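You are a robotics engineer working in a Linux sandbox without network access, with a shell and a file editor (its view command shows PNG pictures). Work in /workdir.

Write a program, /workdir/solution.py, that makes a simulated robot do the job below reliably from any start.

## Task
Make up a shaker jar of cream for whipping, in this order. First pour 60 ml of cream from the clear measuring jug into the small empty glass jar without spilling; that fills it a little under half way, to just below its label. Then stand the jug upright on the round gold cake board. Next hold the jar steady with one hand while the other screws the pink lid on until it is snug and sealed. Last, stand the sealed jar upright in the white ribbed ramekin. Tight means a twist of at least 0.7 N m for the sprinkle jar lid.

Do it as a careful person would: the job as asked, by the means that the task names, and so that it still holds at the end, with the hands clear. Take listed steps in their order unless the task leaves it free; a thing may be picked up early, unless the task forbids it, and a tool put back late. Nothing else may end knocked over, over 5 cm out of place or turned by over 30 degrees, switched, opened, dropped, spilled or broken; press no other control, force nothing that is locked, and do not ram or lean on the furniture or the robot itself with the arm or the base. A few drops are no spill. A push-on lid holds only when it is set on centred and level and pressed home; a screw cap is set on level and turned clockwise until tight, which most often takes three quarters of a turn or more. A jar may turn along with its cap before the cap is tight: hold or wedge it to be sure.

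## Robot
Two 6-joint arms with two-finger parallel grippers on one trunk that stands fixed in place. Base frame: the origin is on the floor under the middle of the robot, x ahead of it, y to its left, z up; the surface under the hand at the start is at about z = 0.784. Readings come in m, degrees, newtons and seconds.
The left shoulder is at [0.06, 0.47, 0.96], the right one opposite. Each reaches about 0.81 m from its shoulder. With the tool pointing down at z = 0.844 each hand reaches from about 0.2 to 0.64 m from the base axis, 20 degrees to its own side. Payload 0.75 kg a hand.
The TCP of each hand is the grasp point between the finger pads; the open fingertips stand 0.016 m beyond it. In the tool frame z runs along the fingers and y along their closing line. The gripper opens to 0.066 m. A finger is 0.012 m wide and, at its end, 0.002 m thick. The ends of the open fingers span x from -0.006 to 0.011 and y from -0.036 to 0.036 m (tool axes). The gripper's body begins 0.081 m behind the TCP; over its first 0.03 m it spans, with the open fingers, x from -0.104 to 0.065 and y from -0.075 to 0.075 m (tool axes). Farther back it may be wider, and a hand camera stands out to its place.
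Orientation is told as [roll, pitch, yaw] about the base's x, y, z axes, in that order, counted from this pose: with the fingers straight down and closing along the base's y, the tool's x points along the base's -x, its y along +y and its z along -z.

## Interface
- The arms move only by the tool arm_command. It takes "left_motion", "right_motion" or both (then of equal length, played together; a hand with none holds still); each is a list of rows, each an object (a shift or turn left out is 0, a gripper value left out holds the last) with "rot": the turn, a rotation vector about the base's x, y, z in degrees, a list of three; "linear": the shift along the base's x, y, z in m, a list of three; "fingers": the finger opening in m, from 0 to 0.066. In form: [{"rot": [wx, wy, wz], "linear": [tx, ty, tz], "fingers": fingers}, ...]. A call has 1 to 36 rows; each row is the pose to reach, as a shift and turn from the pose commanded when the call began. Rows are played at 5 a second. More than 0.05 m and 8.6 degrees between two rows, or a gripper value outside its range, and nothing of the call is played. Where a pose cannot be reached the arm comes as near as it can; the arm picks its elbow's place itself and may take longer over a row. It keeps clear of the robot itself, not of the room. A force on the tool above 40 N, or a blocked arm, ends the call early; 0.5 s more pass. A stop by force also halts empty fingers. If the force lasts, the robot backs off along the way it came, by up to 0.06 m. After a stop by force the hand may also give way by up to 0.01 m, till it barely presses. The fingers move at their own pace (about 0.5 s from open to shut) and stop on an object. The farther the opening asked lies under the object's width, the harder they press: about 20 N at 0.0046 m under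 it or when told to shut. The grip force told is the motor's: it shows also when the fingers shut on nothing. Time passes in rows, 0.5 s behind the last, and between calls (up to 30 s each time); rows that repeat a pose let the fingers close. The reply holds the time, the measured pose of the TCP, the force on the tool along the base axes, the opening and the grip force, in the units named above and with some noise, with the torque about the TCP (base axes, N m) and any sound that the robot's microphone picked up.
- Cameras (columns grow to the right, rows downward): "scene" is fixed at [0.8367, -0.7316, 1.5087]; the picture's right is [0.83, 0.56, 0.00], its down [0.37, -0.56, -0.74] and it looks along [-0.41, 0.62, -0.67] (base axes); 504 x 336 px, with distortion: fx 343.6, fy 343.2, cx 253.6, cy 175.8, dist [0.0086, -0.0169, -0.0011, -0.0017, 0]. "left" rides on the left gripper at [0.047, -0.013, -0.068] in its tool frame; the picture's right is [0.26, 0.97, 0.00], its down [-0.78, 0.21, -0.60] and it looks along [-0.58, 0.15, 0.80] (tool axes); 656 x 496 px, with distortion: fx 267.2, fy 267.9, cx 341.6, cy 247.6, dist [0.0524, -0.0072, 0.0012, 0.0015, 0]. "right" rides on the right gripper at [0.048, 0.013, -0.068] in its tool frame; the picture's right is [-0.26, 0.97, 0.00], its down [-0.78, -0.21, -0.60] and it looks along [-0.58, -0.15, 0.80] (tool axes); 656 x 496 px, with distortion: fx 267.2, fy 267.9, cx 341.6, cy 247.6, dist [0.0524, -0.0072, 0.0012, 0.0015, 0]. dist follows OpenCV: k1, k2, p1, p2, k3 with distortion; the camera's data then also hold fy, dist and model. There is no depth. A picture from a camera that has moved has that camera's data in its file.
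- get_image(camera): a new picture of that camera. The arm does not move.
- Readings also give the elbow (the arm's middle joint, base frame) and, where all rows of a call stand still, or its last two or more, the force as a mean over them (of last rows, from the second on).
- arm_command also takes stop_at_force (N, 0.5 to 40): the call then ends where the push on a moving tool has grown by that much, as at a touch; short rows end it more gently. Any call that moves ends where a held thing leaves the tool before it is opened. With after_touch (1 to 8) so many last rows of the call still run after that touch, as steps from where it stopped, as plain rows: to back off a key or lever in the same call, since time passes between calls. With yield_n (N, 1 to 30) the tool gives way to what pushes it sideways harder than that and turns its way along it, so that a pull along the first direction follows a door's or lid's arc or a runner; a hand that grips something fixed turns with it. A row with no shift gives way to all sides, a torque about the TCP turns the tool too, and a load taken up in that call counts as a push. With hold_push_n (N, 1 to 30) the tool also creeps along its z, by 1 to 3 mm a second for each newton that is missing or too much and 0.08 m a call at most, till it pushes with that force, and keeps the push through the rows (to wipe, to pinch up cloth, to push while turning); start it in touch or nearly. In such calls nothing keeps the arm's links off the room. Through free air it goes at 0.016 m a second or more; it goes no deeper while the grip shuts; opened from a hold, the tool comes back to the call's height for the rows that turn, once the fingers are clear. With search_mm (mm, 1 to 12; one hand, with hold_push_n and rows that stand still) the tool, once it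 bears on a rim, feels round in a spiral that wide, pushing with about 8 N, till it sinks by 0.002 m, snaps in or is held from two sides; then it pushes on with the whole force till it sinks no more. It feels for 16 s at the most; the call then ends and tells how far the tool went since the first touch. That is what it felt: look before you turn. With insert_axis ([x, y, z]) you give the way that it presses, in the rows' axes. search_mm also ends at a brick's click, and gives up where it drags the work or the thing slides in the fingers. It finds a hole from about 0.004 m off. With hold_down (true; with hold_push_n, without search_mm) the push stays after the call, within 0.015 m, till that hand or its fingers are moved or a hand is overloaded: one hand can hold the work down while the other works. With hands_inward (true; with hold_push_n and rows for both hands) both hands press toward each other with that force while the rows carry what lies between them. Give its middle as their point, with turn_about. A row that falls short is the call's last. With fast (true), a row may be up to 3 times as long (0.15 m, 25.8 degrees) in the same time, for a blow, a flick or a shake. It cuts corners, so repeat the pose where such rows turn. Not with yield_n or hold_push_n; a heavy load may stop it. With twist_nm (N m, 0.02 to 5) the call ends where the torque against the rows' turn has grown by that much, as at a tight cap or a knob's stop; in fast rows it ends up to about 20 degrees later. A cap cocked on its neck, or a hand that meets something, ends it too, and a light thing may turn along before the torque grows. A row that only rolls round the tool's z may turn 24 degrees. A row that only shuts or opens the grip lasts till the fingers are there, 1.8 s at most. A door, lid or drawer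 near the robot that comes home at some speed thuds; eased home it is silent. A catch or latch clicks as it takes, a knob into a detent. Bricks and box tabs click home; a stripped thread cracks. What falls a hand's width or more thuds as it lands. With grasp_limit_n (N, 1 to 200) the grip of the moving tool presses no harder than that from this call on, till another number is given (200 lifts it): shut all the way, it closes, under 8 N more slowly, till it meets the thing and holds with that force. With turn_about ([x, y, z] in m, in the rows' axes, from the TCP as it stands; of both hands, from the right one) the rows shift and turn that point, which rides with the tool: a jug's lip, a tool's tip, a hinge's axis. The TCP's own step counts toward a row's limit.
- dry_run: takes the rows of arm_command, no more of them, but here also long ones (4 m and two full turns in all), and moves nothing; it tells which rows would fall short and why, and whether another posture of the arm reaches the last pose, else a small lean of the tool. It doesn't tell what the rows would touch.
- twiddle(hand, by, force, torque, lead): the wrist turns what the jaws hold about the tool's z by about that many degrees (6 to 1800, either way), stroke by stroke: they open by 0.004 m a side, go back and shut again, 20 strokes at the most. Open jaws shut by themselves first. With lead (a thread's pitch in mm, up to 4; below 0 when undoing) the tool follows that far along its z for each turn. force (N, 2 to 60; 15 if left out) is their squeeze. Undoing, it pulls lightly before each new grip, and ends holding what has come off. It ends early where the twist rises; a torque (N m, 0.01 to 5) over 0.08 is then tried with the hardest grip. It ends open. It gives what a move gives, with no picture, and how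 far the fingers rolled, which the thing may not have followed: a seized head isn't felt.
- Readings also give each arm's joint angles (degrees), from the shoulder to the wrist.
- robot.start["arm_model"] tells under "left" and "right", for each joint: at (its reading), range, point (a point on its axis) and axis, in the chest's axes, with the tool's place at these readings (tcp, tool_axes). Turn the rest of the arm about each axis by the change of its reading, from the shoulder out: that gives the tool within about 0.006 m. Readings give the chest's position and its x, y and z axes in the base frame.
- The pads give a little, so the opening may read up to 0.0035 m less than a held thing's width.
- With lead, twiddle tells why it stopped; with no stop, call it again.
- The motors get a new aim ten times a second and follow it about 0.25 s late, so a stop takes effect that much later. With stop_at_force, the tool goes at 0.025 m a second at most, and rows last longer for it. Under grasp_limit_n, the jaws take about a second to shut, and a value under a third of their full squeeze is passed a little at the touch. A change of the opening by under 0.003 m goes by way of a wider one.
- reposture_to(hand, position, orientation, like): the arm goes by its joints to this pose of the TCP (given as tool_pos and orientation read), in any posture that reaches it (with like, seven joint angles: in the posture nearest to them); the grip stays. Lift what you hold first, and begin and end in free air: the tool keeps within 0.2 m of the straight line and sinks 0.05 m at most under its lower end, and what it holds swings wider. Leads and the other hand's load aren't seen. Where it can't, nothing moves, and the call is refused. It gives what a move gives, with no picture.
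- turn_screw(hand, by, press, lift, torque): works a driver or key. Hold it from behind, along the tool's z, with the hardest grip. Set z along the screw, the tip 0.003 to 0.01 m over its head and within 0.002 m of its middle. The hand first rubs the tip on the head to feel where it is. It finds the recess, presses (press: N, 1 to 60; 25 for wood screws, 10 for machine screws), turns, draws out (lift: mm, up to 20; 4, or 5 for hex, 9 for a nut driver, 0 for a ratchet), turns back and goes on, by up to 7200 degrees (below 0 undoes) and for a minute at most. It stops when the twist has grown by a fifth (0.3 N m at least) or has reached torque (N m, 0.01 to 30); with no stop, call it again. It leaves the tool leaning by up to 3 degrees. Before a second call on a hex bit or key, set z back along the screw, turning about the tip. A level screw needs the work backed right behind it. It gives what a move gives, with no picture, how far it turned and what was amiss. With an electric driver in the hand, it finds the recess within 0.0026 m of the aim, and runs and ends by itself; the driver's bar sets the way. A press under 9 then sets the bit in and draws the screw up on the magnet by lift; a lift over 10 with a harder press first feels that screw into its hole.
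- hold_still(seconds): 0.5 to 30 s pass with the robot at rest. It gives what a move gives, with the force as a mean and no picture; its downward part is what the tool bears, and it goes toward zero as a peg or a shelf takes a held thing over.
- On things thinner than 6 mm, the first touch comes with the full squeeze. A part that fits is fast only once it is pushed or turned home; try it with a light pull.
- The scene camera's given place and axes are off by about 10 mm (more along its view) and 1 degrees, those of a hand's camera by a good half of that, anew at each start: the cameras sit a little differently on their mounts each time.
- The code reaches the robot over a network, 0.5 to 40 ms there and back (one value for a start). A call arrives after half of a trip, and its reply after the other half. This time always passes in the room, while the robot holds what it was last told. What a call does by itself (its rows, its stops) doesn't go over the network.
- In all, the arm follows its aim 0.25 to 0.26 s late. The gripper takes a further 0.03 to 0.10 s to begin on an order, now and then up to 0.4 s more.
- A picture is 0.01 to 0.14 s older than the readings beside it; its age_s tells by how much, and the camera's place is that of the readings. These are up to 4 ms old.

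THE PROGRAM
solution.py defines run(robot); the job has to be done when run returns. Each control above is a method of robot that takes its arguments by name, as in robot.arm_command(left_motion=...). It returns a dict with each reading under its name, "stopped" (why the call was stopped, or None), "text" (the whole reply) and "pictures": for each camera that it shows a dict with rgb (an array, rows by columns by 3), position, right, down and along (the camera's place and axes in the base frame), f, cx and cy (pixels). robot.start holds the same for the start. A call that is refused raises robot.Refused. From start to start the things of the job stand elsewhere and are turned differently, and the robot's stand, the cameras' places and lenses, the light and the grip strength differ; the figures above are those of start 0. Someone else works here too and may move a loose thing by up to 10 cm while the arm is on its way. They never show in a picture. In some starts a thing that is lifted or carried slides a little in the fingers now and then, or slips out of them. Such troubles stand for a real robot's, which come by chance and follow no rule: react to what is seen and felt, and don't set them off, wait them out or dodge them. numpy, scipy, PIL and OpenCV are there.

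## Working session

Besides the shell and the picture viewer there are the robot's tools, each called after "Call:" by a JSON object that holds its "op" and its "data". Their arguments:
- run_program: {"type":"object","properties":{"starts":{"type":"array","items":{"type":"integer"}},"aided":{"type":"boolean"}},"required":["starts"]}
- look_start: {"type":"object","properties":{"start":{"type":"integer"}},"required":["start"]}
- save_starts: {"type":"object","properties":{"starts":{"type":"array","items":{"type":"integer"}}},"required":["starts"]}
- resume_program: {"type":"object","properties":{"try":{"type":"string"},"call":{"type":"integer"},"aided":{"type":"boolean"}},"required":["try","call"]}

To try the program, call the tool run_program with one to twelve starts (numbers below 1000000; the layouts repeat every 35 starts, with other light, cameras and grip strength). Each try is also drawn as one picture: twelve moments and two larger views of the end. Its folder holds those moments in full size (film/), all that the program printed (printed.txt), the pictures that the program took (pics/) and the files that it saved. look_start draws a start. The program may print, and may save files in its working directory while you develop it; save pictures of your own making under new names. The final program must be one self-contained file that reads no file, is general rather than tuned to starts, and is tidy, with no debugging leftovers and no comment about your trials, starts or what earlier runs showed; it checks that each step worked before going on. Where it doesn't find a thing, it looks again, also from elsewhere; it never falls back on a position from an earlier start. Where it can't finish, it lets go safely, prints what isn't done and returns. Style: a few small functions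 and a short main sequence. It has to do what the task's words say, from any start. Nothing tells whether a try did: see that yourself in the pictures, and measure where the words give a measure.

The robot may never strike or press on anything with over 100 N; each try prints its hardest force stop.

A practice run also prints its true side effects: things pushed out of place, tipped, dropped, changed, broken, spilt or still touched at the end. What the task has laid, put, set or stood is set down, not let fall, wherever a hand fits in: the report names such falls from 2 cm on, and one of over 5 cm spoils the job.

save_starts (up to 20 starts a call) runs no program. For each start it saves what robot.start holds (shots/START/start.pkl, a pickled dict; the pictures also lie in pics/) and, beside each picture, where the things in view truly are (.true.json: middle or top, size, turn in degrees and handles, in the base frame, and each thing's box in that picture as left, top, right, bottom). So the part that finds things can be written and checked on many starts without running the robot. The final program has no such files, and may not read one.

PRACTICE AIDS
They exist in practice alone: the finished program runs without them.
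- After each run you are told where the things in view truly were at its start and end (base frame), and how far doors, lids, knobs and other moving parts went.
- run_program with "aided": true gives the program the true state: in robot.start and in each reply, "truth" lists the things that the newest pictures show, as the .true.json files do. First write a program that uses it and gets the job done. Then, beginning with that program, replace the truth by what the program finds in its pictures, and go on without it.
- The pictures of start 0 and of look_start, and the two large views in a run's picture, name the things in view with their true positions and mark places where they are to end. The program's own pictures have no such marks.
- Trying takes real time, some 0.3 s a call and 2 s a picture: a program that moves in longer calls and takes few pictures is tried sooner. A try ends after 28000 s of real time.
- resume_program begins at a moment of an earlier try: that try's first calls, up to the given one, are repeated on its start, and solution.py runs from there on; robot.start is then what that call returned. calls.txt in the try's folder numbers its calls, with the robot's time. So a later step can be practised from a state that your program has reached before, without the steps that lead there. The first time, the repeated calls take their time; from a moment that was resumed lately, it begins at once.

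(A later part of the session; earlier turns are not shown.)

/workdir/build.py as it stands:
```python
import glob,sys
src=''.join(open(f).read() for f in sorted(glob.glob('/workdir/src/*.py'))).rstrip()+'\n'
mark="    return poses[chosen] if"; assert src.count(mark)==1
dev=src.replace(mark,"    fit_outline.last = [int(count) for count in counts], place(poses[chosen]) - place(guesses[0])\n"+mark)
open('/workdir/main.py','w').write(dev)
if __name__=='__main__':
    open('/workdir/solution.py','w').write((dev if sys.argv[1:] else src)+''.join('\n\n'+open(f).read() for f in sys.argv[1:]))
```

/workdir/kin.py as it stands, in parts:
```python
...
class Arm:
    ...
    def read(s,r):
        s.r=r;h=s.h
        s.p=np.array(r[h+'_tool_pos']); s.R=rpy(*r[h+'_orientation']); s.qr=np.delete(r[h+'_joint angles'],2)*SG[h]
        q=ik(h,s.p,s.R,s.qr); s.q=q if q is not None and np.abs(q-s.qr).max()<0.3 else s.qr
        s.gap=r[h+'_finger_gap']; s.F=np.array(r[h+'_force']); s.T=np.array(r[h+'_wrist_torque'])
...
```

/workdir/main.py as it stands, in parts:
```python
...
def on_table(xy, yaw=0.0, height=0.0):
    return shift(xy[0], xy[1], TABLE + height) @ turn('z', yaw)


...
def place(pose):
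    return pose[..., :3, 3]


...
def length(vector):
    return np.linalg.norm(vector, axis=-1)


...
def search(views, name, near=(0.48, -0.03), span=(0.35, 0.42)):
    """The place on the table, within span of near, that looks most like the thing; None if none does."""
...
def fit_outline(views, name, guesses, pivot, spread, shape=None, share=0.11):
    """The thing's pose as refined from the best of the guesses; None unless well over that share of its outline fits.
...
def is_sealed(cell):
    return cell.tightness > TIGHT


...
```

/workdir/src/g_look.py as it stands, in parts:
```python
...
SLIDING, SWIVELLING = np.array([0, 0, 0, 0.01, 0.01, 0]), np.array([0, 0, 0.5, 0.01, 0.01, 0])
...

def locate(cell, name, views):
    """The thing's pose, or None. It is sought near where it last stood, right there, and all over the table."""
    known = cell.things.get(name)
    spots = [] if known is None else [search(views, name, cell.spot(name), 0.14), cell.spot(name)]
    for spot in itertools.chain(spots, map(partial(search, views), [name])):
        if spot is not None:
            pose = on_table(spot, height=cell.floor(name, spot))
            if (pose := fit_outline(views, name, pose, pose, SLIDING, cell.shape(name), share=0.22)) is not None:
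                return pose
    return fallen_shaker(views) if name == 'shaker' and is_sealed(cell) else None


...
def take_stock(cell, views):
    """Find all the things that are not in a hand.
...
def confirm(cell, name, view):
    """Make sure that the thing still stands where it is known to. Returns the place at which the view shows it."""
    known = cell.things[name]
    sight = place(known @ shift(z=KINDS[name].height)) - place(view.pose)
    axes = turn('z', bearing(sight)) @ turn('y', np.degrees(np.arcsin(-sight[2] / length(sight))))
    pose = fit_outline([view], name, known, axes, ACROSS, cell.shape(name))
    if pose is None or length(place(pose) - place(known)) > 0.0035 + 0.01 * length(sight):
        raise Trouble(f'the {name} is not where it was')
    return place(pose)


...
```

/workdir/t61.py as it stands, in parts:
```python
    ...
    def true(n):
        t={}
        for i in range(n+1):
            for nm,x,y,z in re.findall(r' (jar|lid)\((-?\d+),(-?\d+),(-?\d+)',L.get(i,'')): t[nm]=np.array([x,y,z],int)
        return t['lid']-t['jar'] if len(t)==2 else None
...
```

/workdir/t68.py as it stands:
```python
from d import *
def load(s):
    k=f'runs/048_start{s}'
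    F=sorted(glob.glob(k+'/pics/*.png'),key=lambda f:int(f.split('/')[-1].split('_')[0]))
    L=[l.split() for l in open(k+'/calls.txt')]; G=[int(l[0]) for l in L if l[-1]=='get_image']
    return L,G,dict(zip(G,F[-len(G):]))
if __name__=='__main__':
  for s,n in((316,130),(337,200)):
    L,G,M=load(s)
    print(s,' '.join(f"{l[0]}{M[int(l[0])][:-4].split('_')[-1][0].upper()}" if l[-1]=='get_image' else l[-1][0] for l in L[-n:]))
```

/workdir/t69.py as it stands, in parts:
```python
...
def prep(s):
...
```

View /workdir/tmp/f316.png

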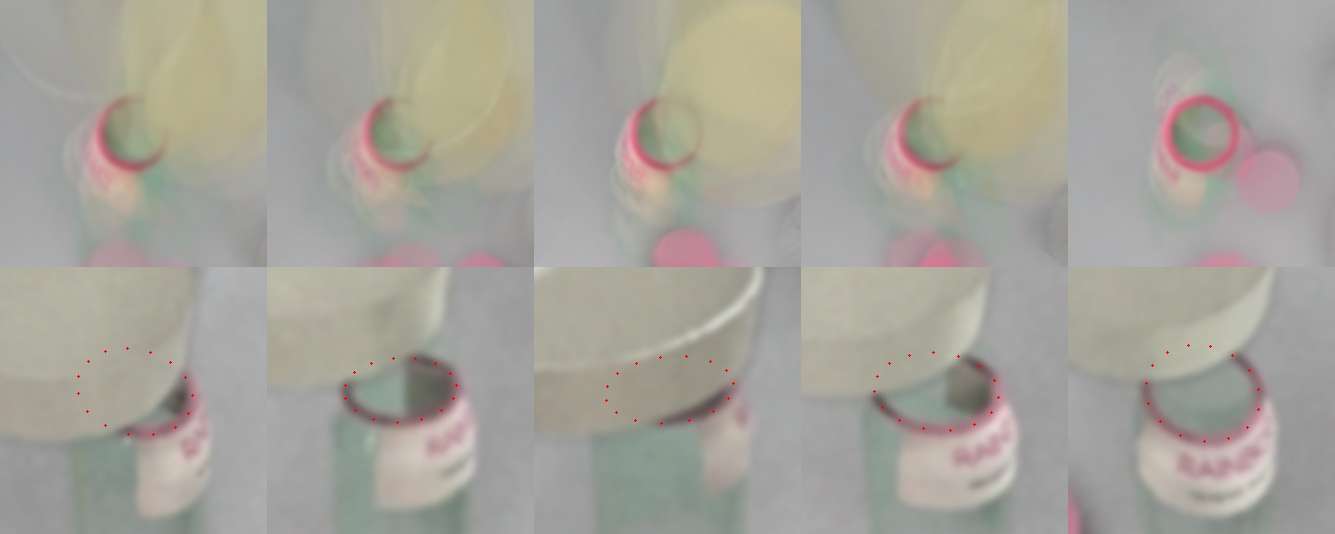

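View /workdir/tmp/fail048.png

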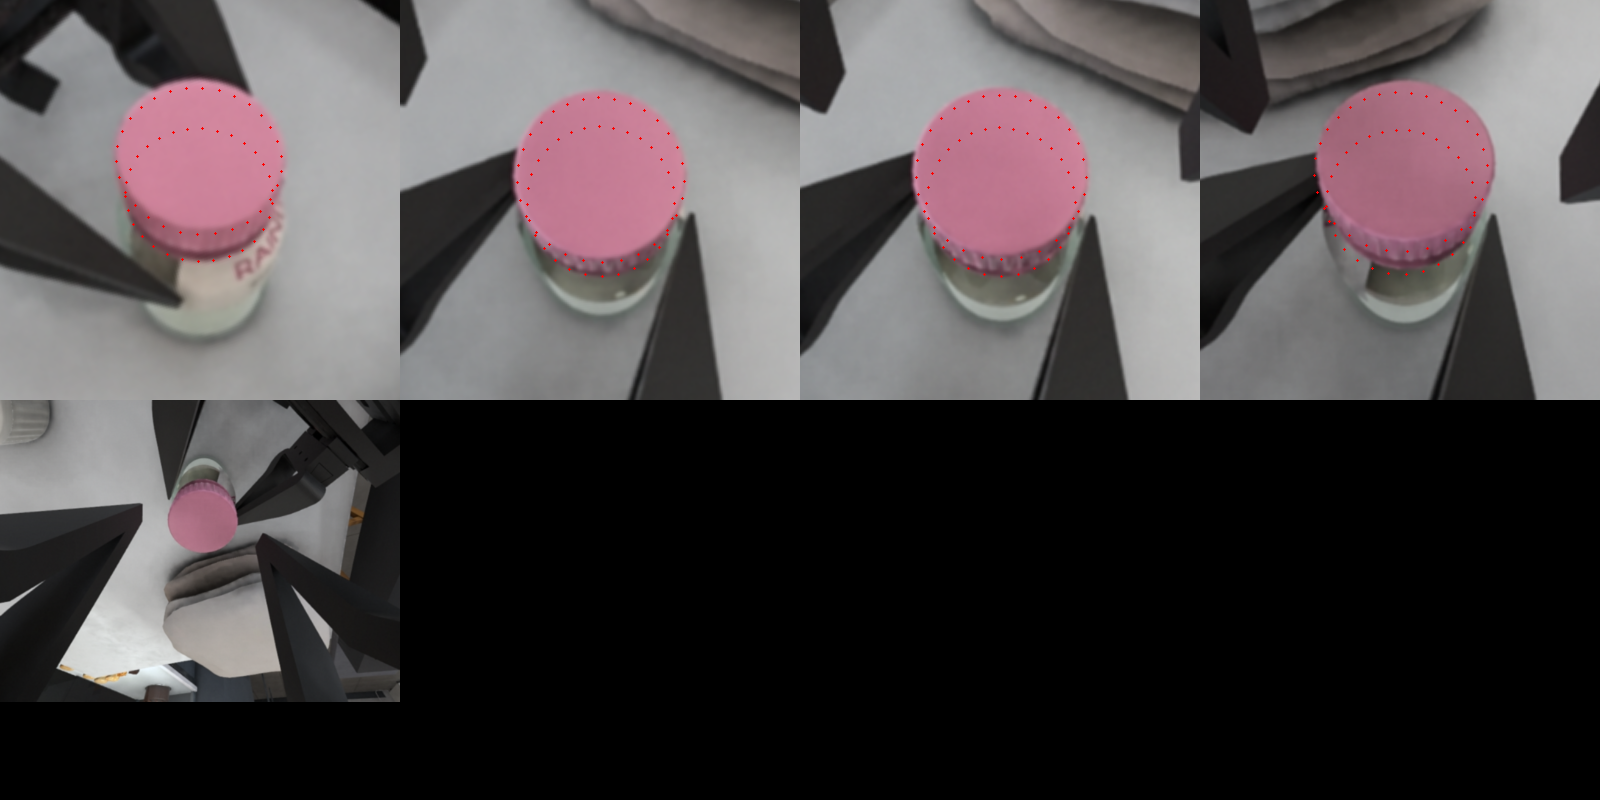

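```bash
cd /workdir; cp -r src tmp/src_048; python - <<'E'
p='src/g_look.py'; s=open(p).read()
old=s[s.index('def locate('):s.index("        if spot is not None:\n            pose = on_table(spot, height")]
new='''def likely_spots(cell, name, views):
    """Where to seek the thing: near where it last stood, right there, and all over the table.

    Last come the spots at which single views show it, for a load may hide it from the others.
    """
    if name in cell.things:
        yield search(views, name, cell.spot(name), 0.14)
        yield cell.spot(name)
    yield search(views, name)
    if name in cell.things and any(arm.load for arm in cell.arms):
        yield from (search([view], name, cell.spot(name), 0.14) for view in views)


def locate(cell, name, views):
    """The thing's pose, or None."""
    for spot in likely_spots(cell, name, views):
'''
s=s.replace(old,new)
old="    if pose is None or length(place(pose) - place(known)) > 0.0035 + 0.01 * length(sight):\n"
assert old in s
s=s.replace(old,"    slack = 0.0075 if name == 'shaker' and not is_sealed(cell) else 0.0035  # a loose lid sits higher\n    if pose is None or length(place(pose) - place(known)) > slack + 0.01 * length(sight):\n")
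open(p,'w').write(s)
E
python -c "import build"
cat > t71.py <<'E'
import os
os.environ['OMP_NUM_THREADS']=os.environ['OPENBLAS_NUM_THREADS']='1'
from t69 import *
c,mk,G=prep(316); c.right.load='jug'; old=dict(c.things); true={n:c.spot(n) for n in old}; true['jar']=np.array((.393,-.016))
firsts=[a for a in G if 250<a<590 and all(n in G for n in range(a,a+16,3)) and a-3 not in G]
wrong=tried=0
for a in firsts:
    vs=[mk(n) for n in range(a,a+16,3)]; c.things=dict(old); take_stock(c,vs)
    print(a,{n:round(float(length(c.spot(n)-true[n])*1e3),1) for n in c.things if n!='jug'},flush=True)
    for n in('jar','lid','ramekin'):
        for v in vs:
            sp=search([v],n,place(old[n])[:2],.14)
            if sp is not None and length(sp-true[n])>.01:
                tried+=1; r=fit_outline(vs,n,on_table(sp),on_table(sp),SLIDING,None,share=.22)
                if r is not None and length(place(r)[:2]-true[n])>.004: wrong+=1; print('WRONG',n,sp,fit_outline.last)
print(tried,wrong)
E
(timeout 100 python t71.py > tmp/o71.txt 2>&1; echo end >> tmp/o71.txt) & timeout 60 python t69.py | cut -c1-60 | tail -17; wait; tail -n +2 tmp/o71.txt
```

```text
{'board': np.float64(0.19813881242868447), 'jar': np.float64
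337 [0.361 0.108 0.784] ([446, 446], array([ 0.001, -0.002, 
1409 ok [83, 83] [1.318 0.596 4.049] 5.4 [-24.  35.  72. -47
1413 ok [70, 70] [2.447 0.464 2.693] 5.4 [-24.  35.  72. -47
 centred [0.362 0.108 0.784]
1418 ok [82, 83] [-0.432  0.628  2.244] 5.5 [ -51.   16.   8
1422 ok [79, 79] [ 0.094 -0.319  4.766] 5.1 [ -51.   21.   8
1424 ok [80, 82] [ 0.069 -0.62   4.885] 5.0 [ -51.   22.   8
1426 ok [83, 83] [ 0.311 -0.867  4.98 ] 4.8 [ -51.   24.   8
337 [0.362 0.109 0.784] ([481, 480], array([-0.001,  0.   , 
1474 ok [90, 90] [0.87  0.483 4.084] 5.5 [-24.  34.  72. -47
1478 ok [76, 75] [0.186 0.322 4.239] 5.5 [-24.  34.  72. -47
 centred [0.359 0.107 0.784]
1483 ok [73, 74] [1.614 0.671 3.559] 5.5 [ -51.   16.   81. 
1489 ok [78, 78] [0.912 0.179 4.729] 5.0 [ -51.   22.   81. 
1491 ok [78, 78] [ 0.884 -0.116  4.617] 4.8 [ -51.   24.   8
1493 ok [74, 74] [ 1.132 -0.149  4.643] 4.6 [ -51.   27.   8
253 {'board': 0.2, 'ramekin': 0.4, 'jar': 0.4, 'lid': 25.6}
WRONG lid [0.42 0.05] ([551, 551], array([0.001, 0.001, 0.   ]))
WRONG lid [0.42 0.05] ([551, 551], array([0.001, 0.001, 0.   ]))
WRONG lid [0.42 0.05] ([551, 551], array([0.001, 0.001, 0.   ]))
WRONG lid [0.42 0.05] ([551, 551], array([0.001, 0.001, 0.   ]))
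WRONG lid [0.42 0.05] ([551, 551], array([0.001, 0.001, 0.   ]))
WRONG lid [0.42 0.05] ([551, 551], array([0.001, 0.001, 0.   ]))
277 {'board': 0.2, 'ramekin': 0.7, 'jar': 0.5, 'lid': 25.5}
WRONG lid [0.42 0.05] ([552, 552], array([0.001, 0.001, 0.   ]))
WRONG lid [0.42 0.05] ([552, 552], array([0.001, 0.001, 0.   ]))
WRONG lid [0.42 0.05] ([552, 552], array([0.001, 0.001, 0.   ]))
WRONG lid [0.42 0.05] ([552, 552], array([0.001, 0.001, 0.   ]))
WRONG lid [0.42 0.05] ([552, 552], array([0.001, 0.001, 0.   ]))
WRONG lid [0.42 0.05] ([552, 552], array([0.001, 0.001, 0.   ]))
302 {'board': 0.3, 'ramekin': 0.4, 'jar': 0.5, 'lid': 25.4}
WRONG lid [0.42 0.05] ([552, 552], array([0.001, 0.001, 0.   ]))
WRONG lid [0.42 0.05] ([552, 552], array([0.001, 0.001, 0.   ]))
WRONG lid [0.42 0.05] ([552, 552], array([0.001, 0.001, 0.   ]))
WRONG lid [0.42 0.05] ([552, 552], array([0.001, 0.001, 0.   ]))
WRONG lid [0.42 0.05] ([552, 552], array([0.001, 0.001, 0.   ]))
WRONG lid [0.42 0.05] ([552, 552], array([0.001, 0.001, 0.   ]))
328 {'board': 0.1, 'ramekin': 0.5, 'jar': 0.4, 'lid': 25.5}
WRONG lid [0.42 0.05] ([552, 552], array([0.001, 0.001, 0.   ]))
WRONG lid [0.42 0.05] ([552, 552], array([0.001, 0.001, 0.   ]))
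WRONG lid [0.42 0.05] ([552, 552], array([0.001, 0.001, 0.   ]))
WRONG lid [0.42 0.05] ([552, 552], array([0.001, 0.001, 0.   ]))
WRONG lid [0.42 0.05] ([552, 552], array([0.001, 0.001, 0.   ]))
WRONG lid [0.42 0.05] ([552, 552], array([0.001, 0.001, 0.   ]))
379 {'board': 0.1, 'ramekin': 0.4, 'jar': 0.6, 'lid': 25.4}
WRONG lid [0.42 0.05] ([552, 551], array([0.001, 0.001, 0.   ]))
WRONG lid [0.42 0.05] ([552, 551], array([0.001, 0.001, 0.   ]))
WRONG lid [0.42 0.05] ([552, 551], array([0.001, 0.001, 0.   ]))
WRONG lid [0.42 0.05] ([552, 551], array([0.001, 0.001, 0.   ]))
WRONG lid [0.42 0.05] ([552, 551], array([0.001, 0.001, 0.   ]))
WRONG lid [0.42 0.05] ([552, 551], array([0.001, 0.001, 0.   ]))
404 {'board': 0.2, 'ramekin': 0.3, 'jar': 0.7, 'lid': 25.7}
WRONG lid [0.42 0.05] ([552, 552], array([0.001, 0.001, 0.   ]))
WRONG lid [0.42  0.053] ([552, 552], array([ 0.001, -0.002,  0.   ]))
WRONG lid [0.42 0.05] ([552, 552], array([0.001, 0.001, 0.   ]))
WRONG lid [0.42 0.05] ([552, 552], array([0.001, 0.001, 0.   ]))
WRONG lid [0.42 0.05] ([552, 552], array([0.001, 0.001, 0.   ]))
WRONG lid [0.42 0.05] ([552, 552], array([0.001, 0.001, 0.   ]))
428 {'board': 0.3, 'ramekin': 0.4, 'jar': 0.8, 'lid': 25.6}
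WRONG lid [0.42 0.05] ([546, 547], array([0.001, 0.   , 0.   ]))
WRONG lid [0.42 0.05] ([546, 547], array([0.001, 0.   , 0.   ]))
WRONG lid [0.42 0.05] ([546, 547], array([0.001, 0.   , 0.   ]))
WRONG lid [0.42 0.05] ([546, 547], array([0.001, 0.   , 0.   ]))
WRONG lid [0.42 0.05] ([546, 547], array([0.001, 0.   , 0.   ]))
WRONG lid [0.42 0.05] ([546, 547], array([0.001, 0.   , 0.   ]))
453 {'board': 0.3, 'ramekin': 0.4, 'jar': 0.2, 'lid': 25.6}
WRONG lid [0.42 0.05] ([552, 547], array([0.001, 0.001, 0.   ]))
WRONG lid [0.42 0.05] ([552, 547], array([0.001, 0.001, 0.   ]))
WRONG lid [0.42 0.05] ([552, 547], array([0.001, 0.001, 0.   ]))
WRONG lid [0.42 0.05] ([552, 547], array([0.001, 0.001, 0.   ]))
WRONG lid [0.42 0.05] ([552, 547], array([0.001, 0.001, 0.   ]))
WRONG lid [0.42 0.05] ([552, 547], array([0.001, 0.001, 0.   ]))
477 {'board': 0.2, 'ramekin': 0.4, 'jar': 0.3, 'lid': 25.5}
WRONG lid [0.42 0.05] ([552, 552], array([0.001, 0.001, 0.   ]))
WRONG lid [0.42 0.05] ([552, 552], array([0.001, 0.001, 0.   ]))
WRONG lid [0.42 0.05] ([552, 552], array([0.001, 0.001, 0.   ]))
WRONG lid [0.42 0.05] ([552, 552], array([0.001, 0.001, 0.   ]))
WRONG lid [0.42 0.05] ([552, 552], array([0.001, 0.001, 0.   ]))
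WRONG lid [0.42 0.05] ([552, 552], array([0.001, 0.001, 0.   ]))
502 {'board': 0.1, 'ramekin': 0.2, 'jar': 0.4, 'lid': 25.4}
WRONG lid [0.42 0.05] ([547, 546], array([0.001, 0.001, 0.   ]))
WRONG lid [0.42 0.05] ([547, 546], array([0.001, 0.001, 0.   ]))
WRONG lid [0.42 0.05] ([547, 546], array([0.001, 0.001, 0.   ]))
WRONG lid [0.42 0.05] ([547, 546], array([0.001, 0.001, 0.   ]))
WRONG lid [0.42 0.05] ([547, 546], array([0.001, 0.001, 0.   ]))
WRONG lid [0.42 0.05] ([547, 546], array([0.001, 0.001, 0.   ]))
527 {'board': 0.1, 'ramekin': 0.5, 'jar': 0.5, 'lid': 25.5}
WRONG lid [0.42 0.05] ([550, 550], array([0.001, 0.001, 0.   ]))
WRONG lid [0.42 0.05] ([550, 550], array([0.001, 0.001, 0.   ]))
WRONG lid [0.42 0.05] ([550, 550], array([0.001, 0.001, 0.   ]))
WRONG lid [0.42 0.05] ([550, 550], array([0.001, 0.001, 0.   ]))
WRONG lid [0.42 0.05] ([550, 550], array([0.001, 0.001, 0.   ]))
WRONG lid [0.42 0.05] ([550, 550], array([0.001, 0.001, 0.   ]))
552 {'board': 0.2, 'ramekin': 0.5, 'jar': 0.3, 'lid': 25.6}
WRONG lid [0.42 0.05] ([552, 552], array([0.001, 0.001, 0.   ]))
WRONG lid [0.42 0.05] ([552, 552], array([0.001, 0.001, 0.   ]))
WRONG lid [0.42 0.05] ([552, 552], array([0.001, 0.001, 0.   ]))
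WRONG lid [0.42 0.05] ([552, 552], array([0.001, 0.001, 0.   ]))
WRONG lid [0.42 0.05] ([552, 552], array([0.001, 0.001, 0.   ]))
WRONG lid [0.42 0.05] ([552, 552], array([0.001, 0.001, 0.   ]))
76 72
end
```

```bash
cd /workdir; cat > t72.py <<'E'
from t69 import *
c,mk,G=prep(316)
for S in((113,116,119,123,126,129),(176,180,183,187,190,193)):
    take_stock(c,[mk(n) for n in S]); print(S[0],'lid',c.spot('lid'),'jar',c.spot('jar'))
E
timeout 30 python t72.py | tail -2; timeout 170 python sim.py 2 "range(1,35,2)" v | cut -c1-170
```

```text
113 lid [0.396 0.06 ] jar [0.328 0.047]
176 lid [0.42  0.051] jar [0.329 0.047]
ok  1 477 7s jug,lid,jug,lid,shaker <lid> the lid is not where it was. 
ok  3 535 7s jug,jar,jug,jug,lid,shaker <board> the board is not where it was. 
ok  5 474 6s jug,jug,jug,lid,shaker <ramekin> the ramekin is not where it was. 
ok  7 508 7s jug,jar,jug,jug,lid,shaker <jar> 
ok  9 605 8s jug,jug,lid,jar,jug,lid,shaker <jug> the jug is not where it was. 
ok  11 420 6s jug,jug,lid,shaker <jug> the jug is not where it was. 
ok  13 539 7s jug,jug,jar,jug,lid,shaker <jug> the jug is not where it was. 
ok  15 537 7s jug,jar,jug,jug,lid,shaker <board> the board is not where it was. 
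ok  17 449 5s jug,jug,jug,lid,shaker <ramekin> 
ok  19 493 7s jug,jug,jug,lid,shaker <jug> the jug is not where it was. 
ok  21 530 7s jug,jar,jug,jug,lid,shaker <board> the board is not where it was. 
ok  23 557 8s jug,jug,jar,jug,lid,shaker <jug> the jug is not where it was. 
ok  25 473 12s jug,lid,jug,lid,shaker <lid> the lid is not where it was. 
ok  27 419 7s jug,jug,lid,shaker <jug> the jug is not where it was. 
ok  29 455 5s lid,jug,jug,lid,shaker <ramekin> 
ok  31 509 7s jug,jar,jug,jug,lid,shaker <jar> 
ok  33 480 6s jar,jug,jug,lid,shaker <board> the board is not where it was. 
17 of 17
```

```bash
cd /workdir; python - <<'E'
from t68 import *
L,G,M=load(328)
print(' '.join(f"{l[0]}{M[int(l[0])][:-4].split('_')[-1][0].upper()}" if l[-1]=='get_image' else l[-1][0] for l in L[70:]))
E
```

```text
r a r a r a 77L a 79L a 81L a 83L a 85L a 87L a a 90L a a a a a h 97L a r a a h 103L a a a a a a r a r r h 115L r h 118L r h 121L r r h 125R r h 128R r h 131R r a r a r a 138R a 140R a 142R a 144R a 146R a 148R a 150R a a a h 155R h 157L a r a a h 163R h 165L a a a a a r a r r h 176L r h 179L r h 182L r r h 186R r h 189R r h 192R r a r a r a 199L a 201L a 203L a 205L a 207L a 209L a a a 213L a a a a a h 220L a r a h 225L a h 228L a a a h 233L r r r a a 239L a 241L a 243L a 245L a 247L h 249L a 251L a 253L a 255L a 257L a 259L a 261L a 263L a 265L a 267L a 269L a 271L a 273L a 275L a 277L a 279L a 281L a 283L a 285L a 287L a 289L a 291L a 293L a 295L a 297L a 299L a 301L a 303L h 305L h 307L a 309L h 311L a h h 315L a a a r a 321L a h 324L a a a a a a a a r a r r h 338L r h 341L r h 344L r r h 348R r h 351R r h 354R r a r a r r a a 363L a 365L a 367L a 369L a 371L a 373L a a a 377L a a h 381L a a r a 386L a 388L a 390L a 392L a 394L a 396L a 398L a a a a h 404L a h 407L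 a a a a a a a a a a a a a a a a a a a a a a a a a a a a a a h 439L a a a a a a a a a a a a a a a a a a h 459L a a a a a a a a a a a a a a a a a a a a h 481L a a a a a a a a a a a a a a a a h 499L a a a a a a a a a a a a a a a a a a a a a r a a a r r h 528L r h 531L r h 534L r r h 538R r h 541R r h 544R r a r a r a 551R a 553R a 555R a 557R a 559R a 561R a a a a a 567R a a a a h 573R h 575L a r a 579R a a r a a a r r h 589L r h 592L r h 595L r r h 599R r h 602R r h 605R r a r a r a 612R a 614R a 616R a 618R a 620R a 622R a a 625R a a a a a a h 633R h 635L a r a 639R a a h 643R h 645L a a a a a a r a r r h 657L r h 660L r h 663L r r h 667R r h 670R r h 673R r
```

View /workdir/runs/048_start328/film.png

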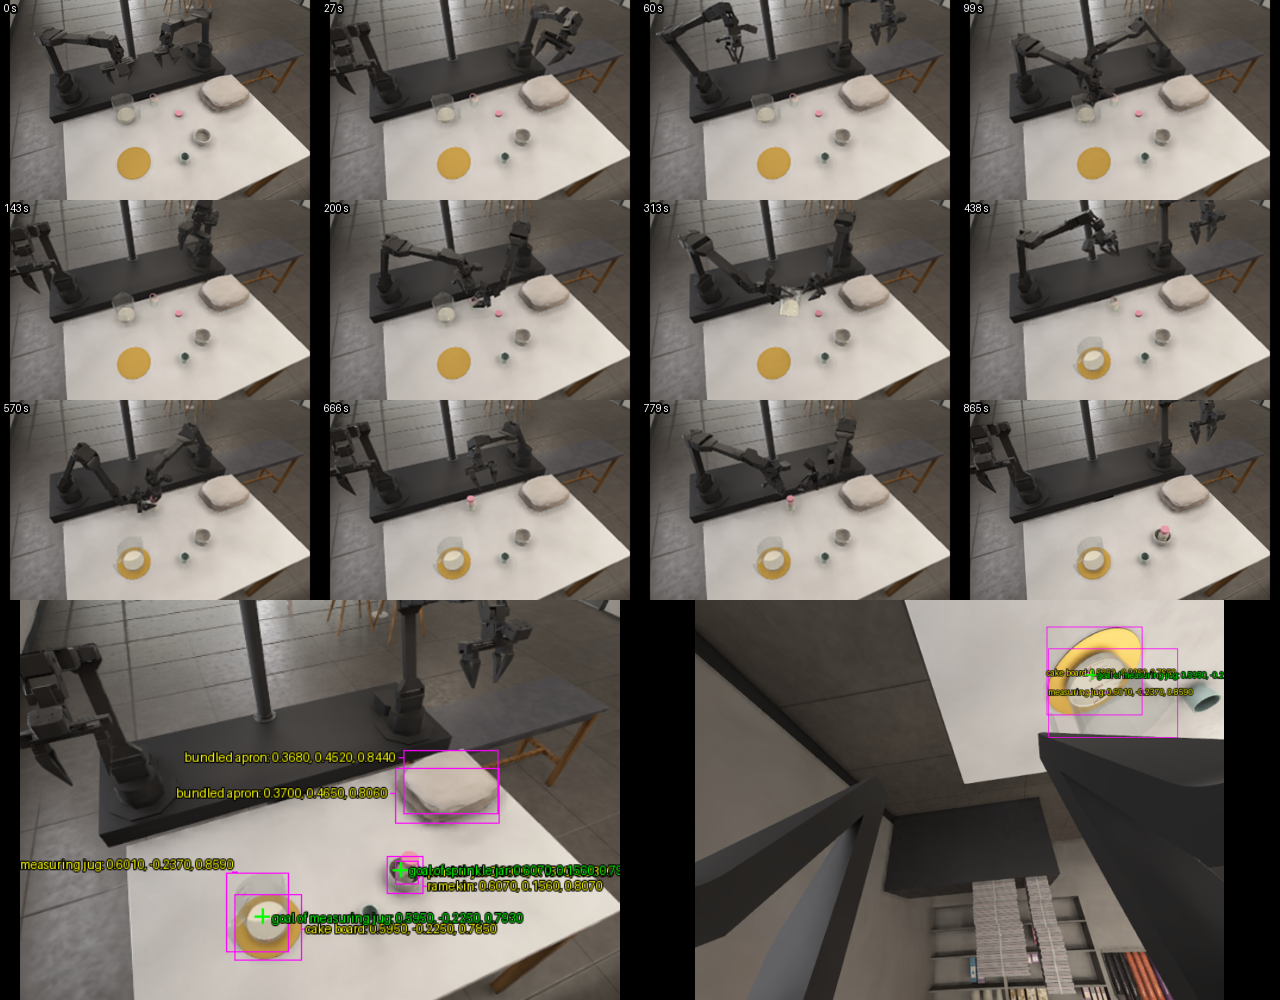

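```bash
cd /workdir; rm -f tmp/resume.txt; python build.py; awk 'length>120' solution.py; diff tmp/solution_048.py solution.py; grep -nE "open\(|pickle|truth|_S\[|\.last" solution.py; (cd /tmp && python -c "
import runpy; g=runpy.run_path('/workdir/solution.py'); print(callable(g['run']))"); diff main.py solution.py | wc -l
```

```text
894a895,907
> def likely_spots(cell, name, views):
>     """Where to seek the thing: near where it last stood, right there, and all over the table.
> 
>     Last come the spots at which single views show it, for a load may hide it from the others.
>     """
>     if name in cell.things:
>         yield search(views, name, cell.spot(name), 0.14)
>         yield cell.spot(name)
>     yield search(views, name)
>     if name in cell.things and any(arm.load for arm in cell.arms):
>         yield from (search([view], name, cell.spot(name), 0.14) for view in views)
> 
> 
896,899c909,910
<     """The thing's pose, or None. It is sought near where it last stood, right there, and all over the table."""
<     known = cell.things.get(name)
<     spots = [] if known is None else [search(views, name, cell.spot(name), 0.14), cell.spot(name)]
<     for spot in itertools.chain(spots, map(partial(search, views), [name])):
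---
>     """The thing's pose, or None."""
>     for spot in likely_spots(cell, name, views):
1027c1038,1039
<     if pose is None or length(place(pose) - place(known)) > 0.0035 + 0.01 * length(sight):
---
>     slack = 0.0075 if name == 'shaker' and not is_sealed(cell) else 0.0035  # a loose lid sits higher
>     if pose is None or length(place(pose) - place(known)) > slack + 0.01 * length(sight):
True
2
```

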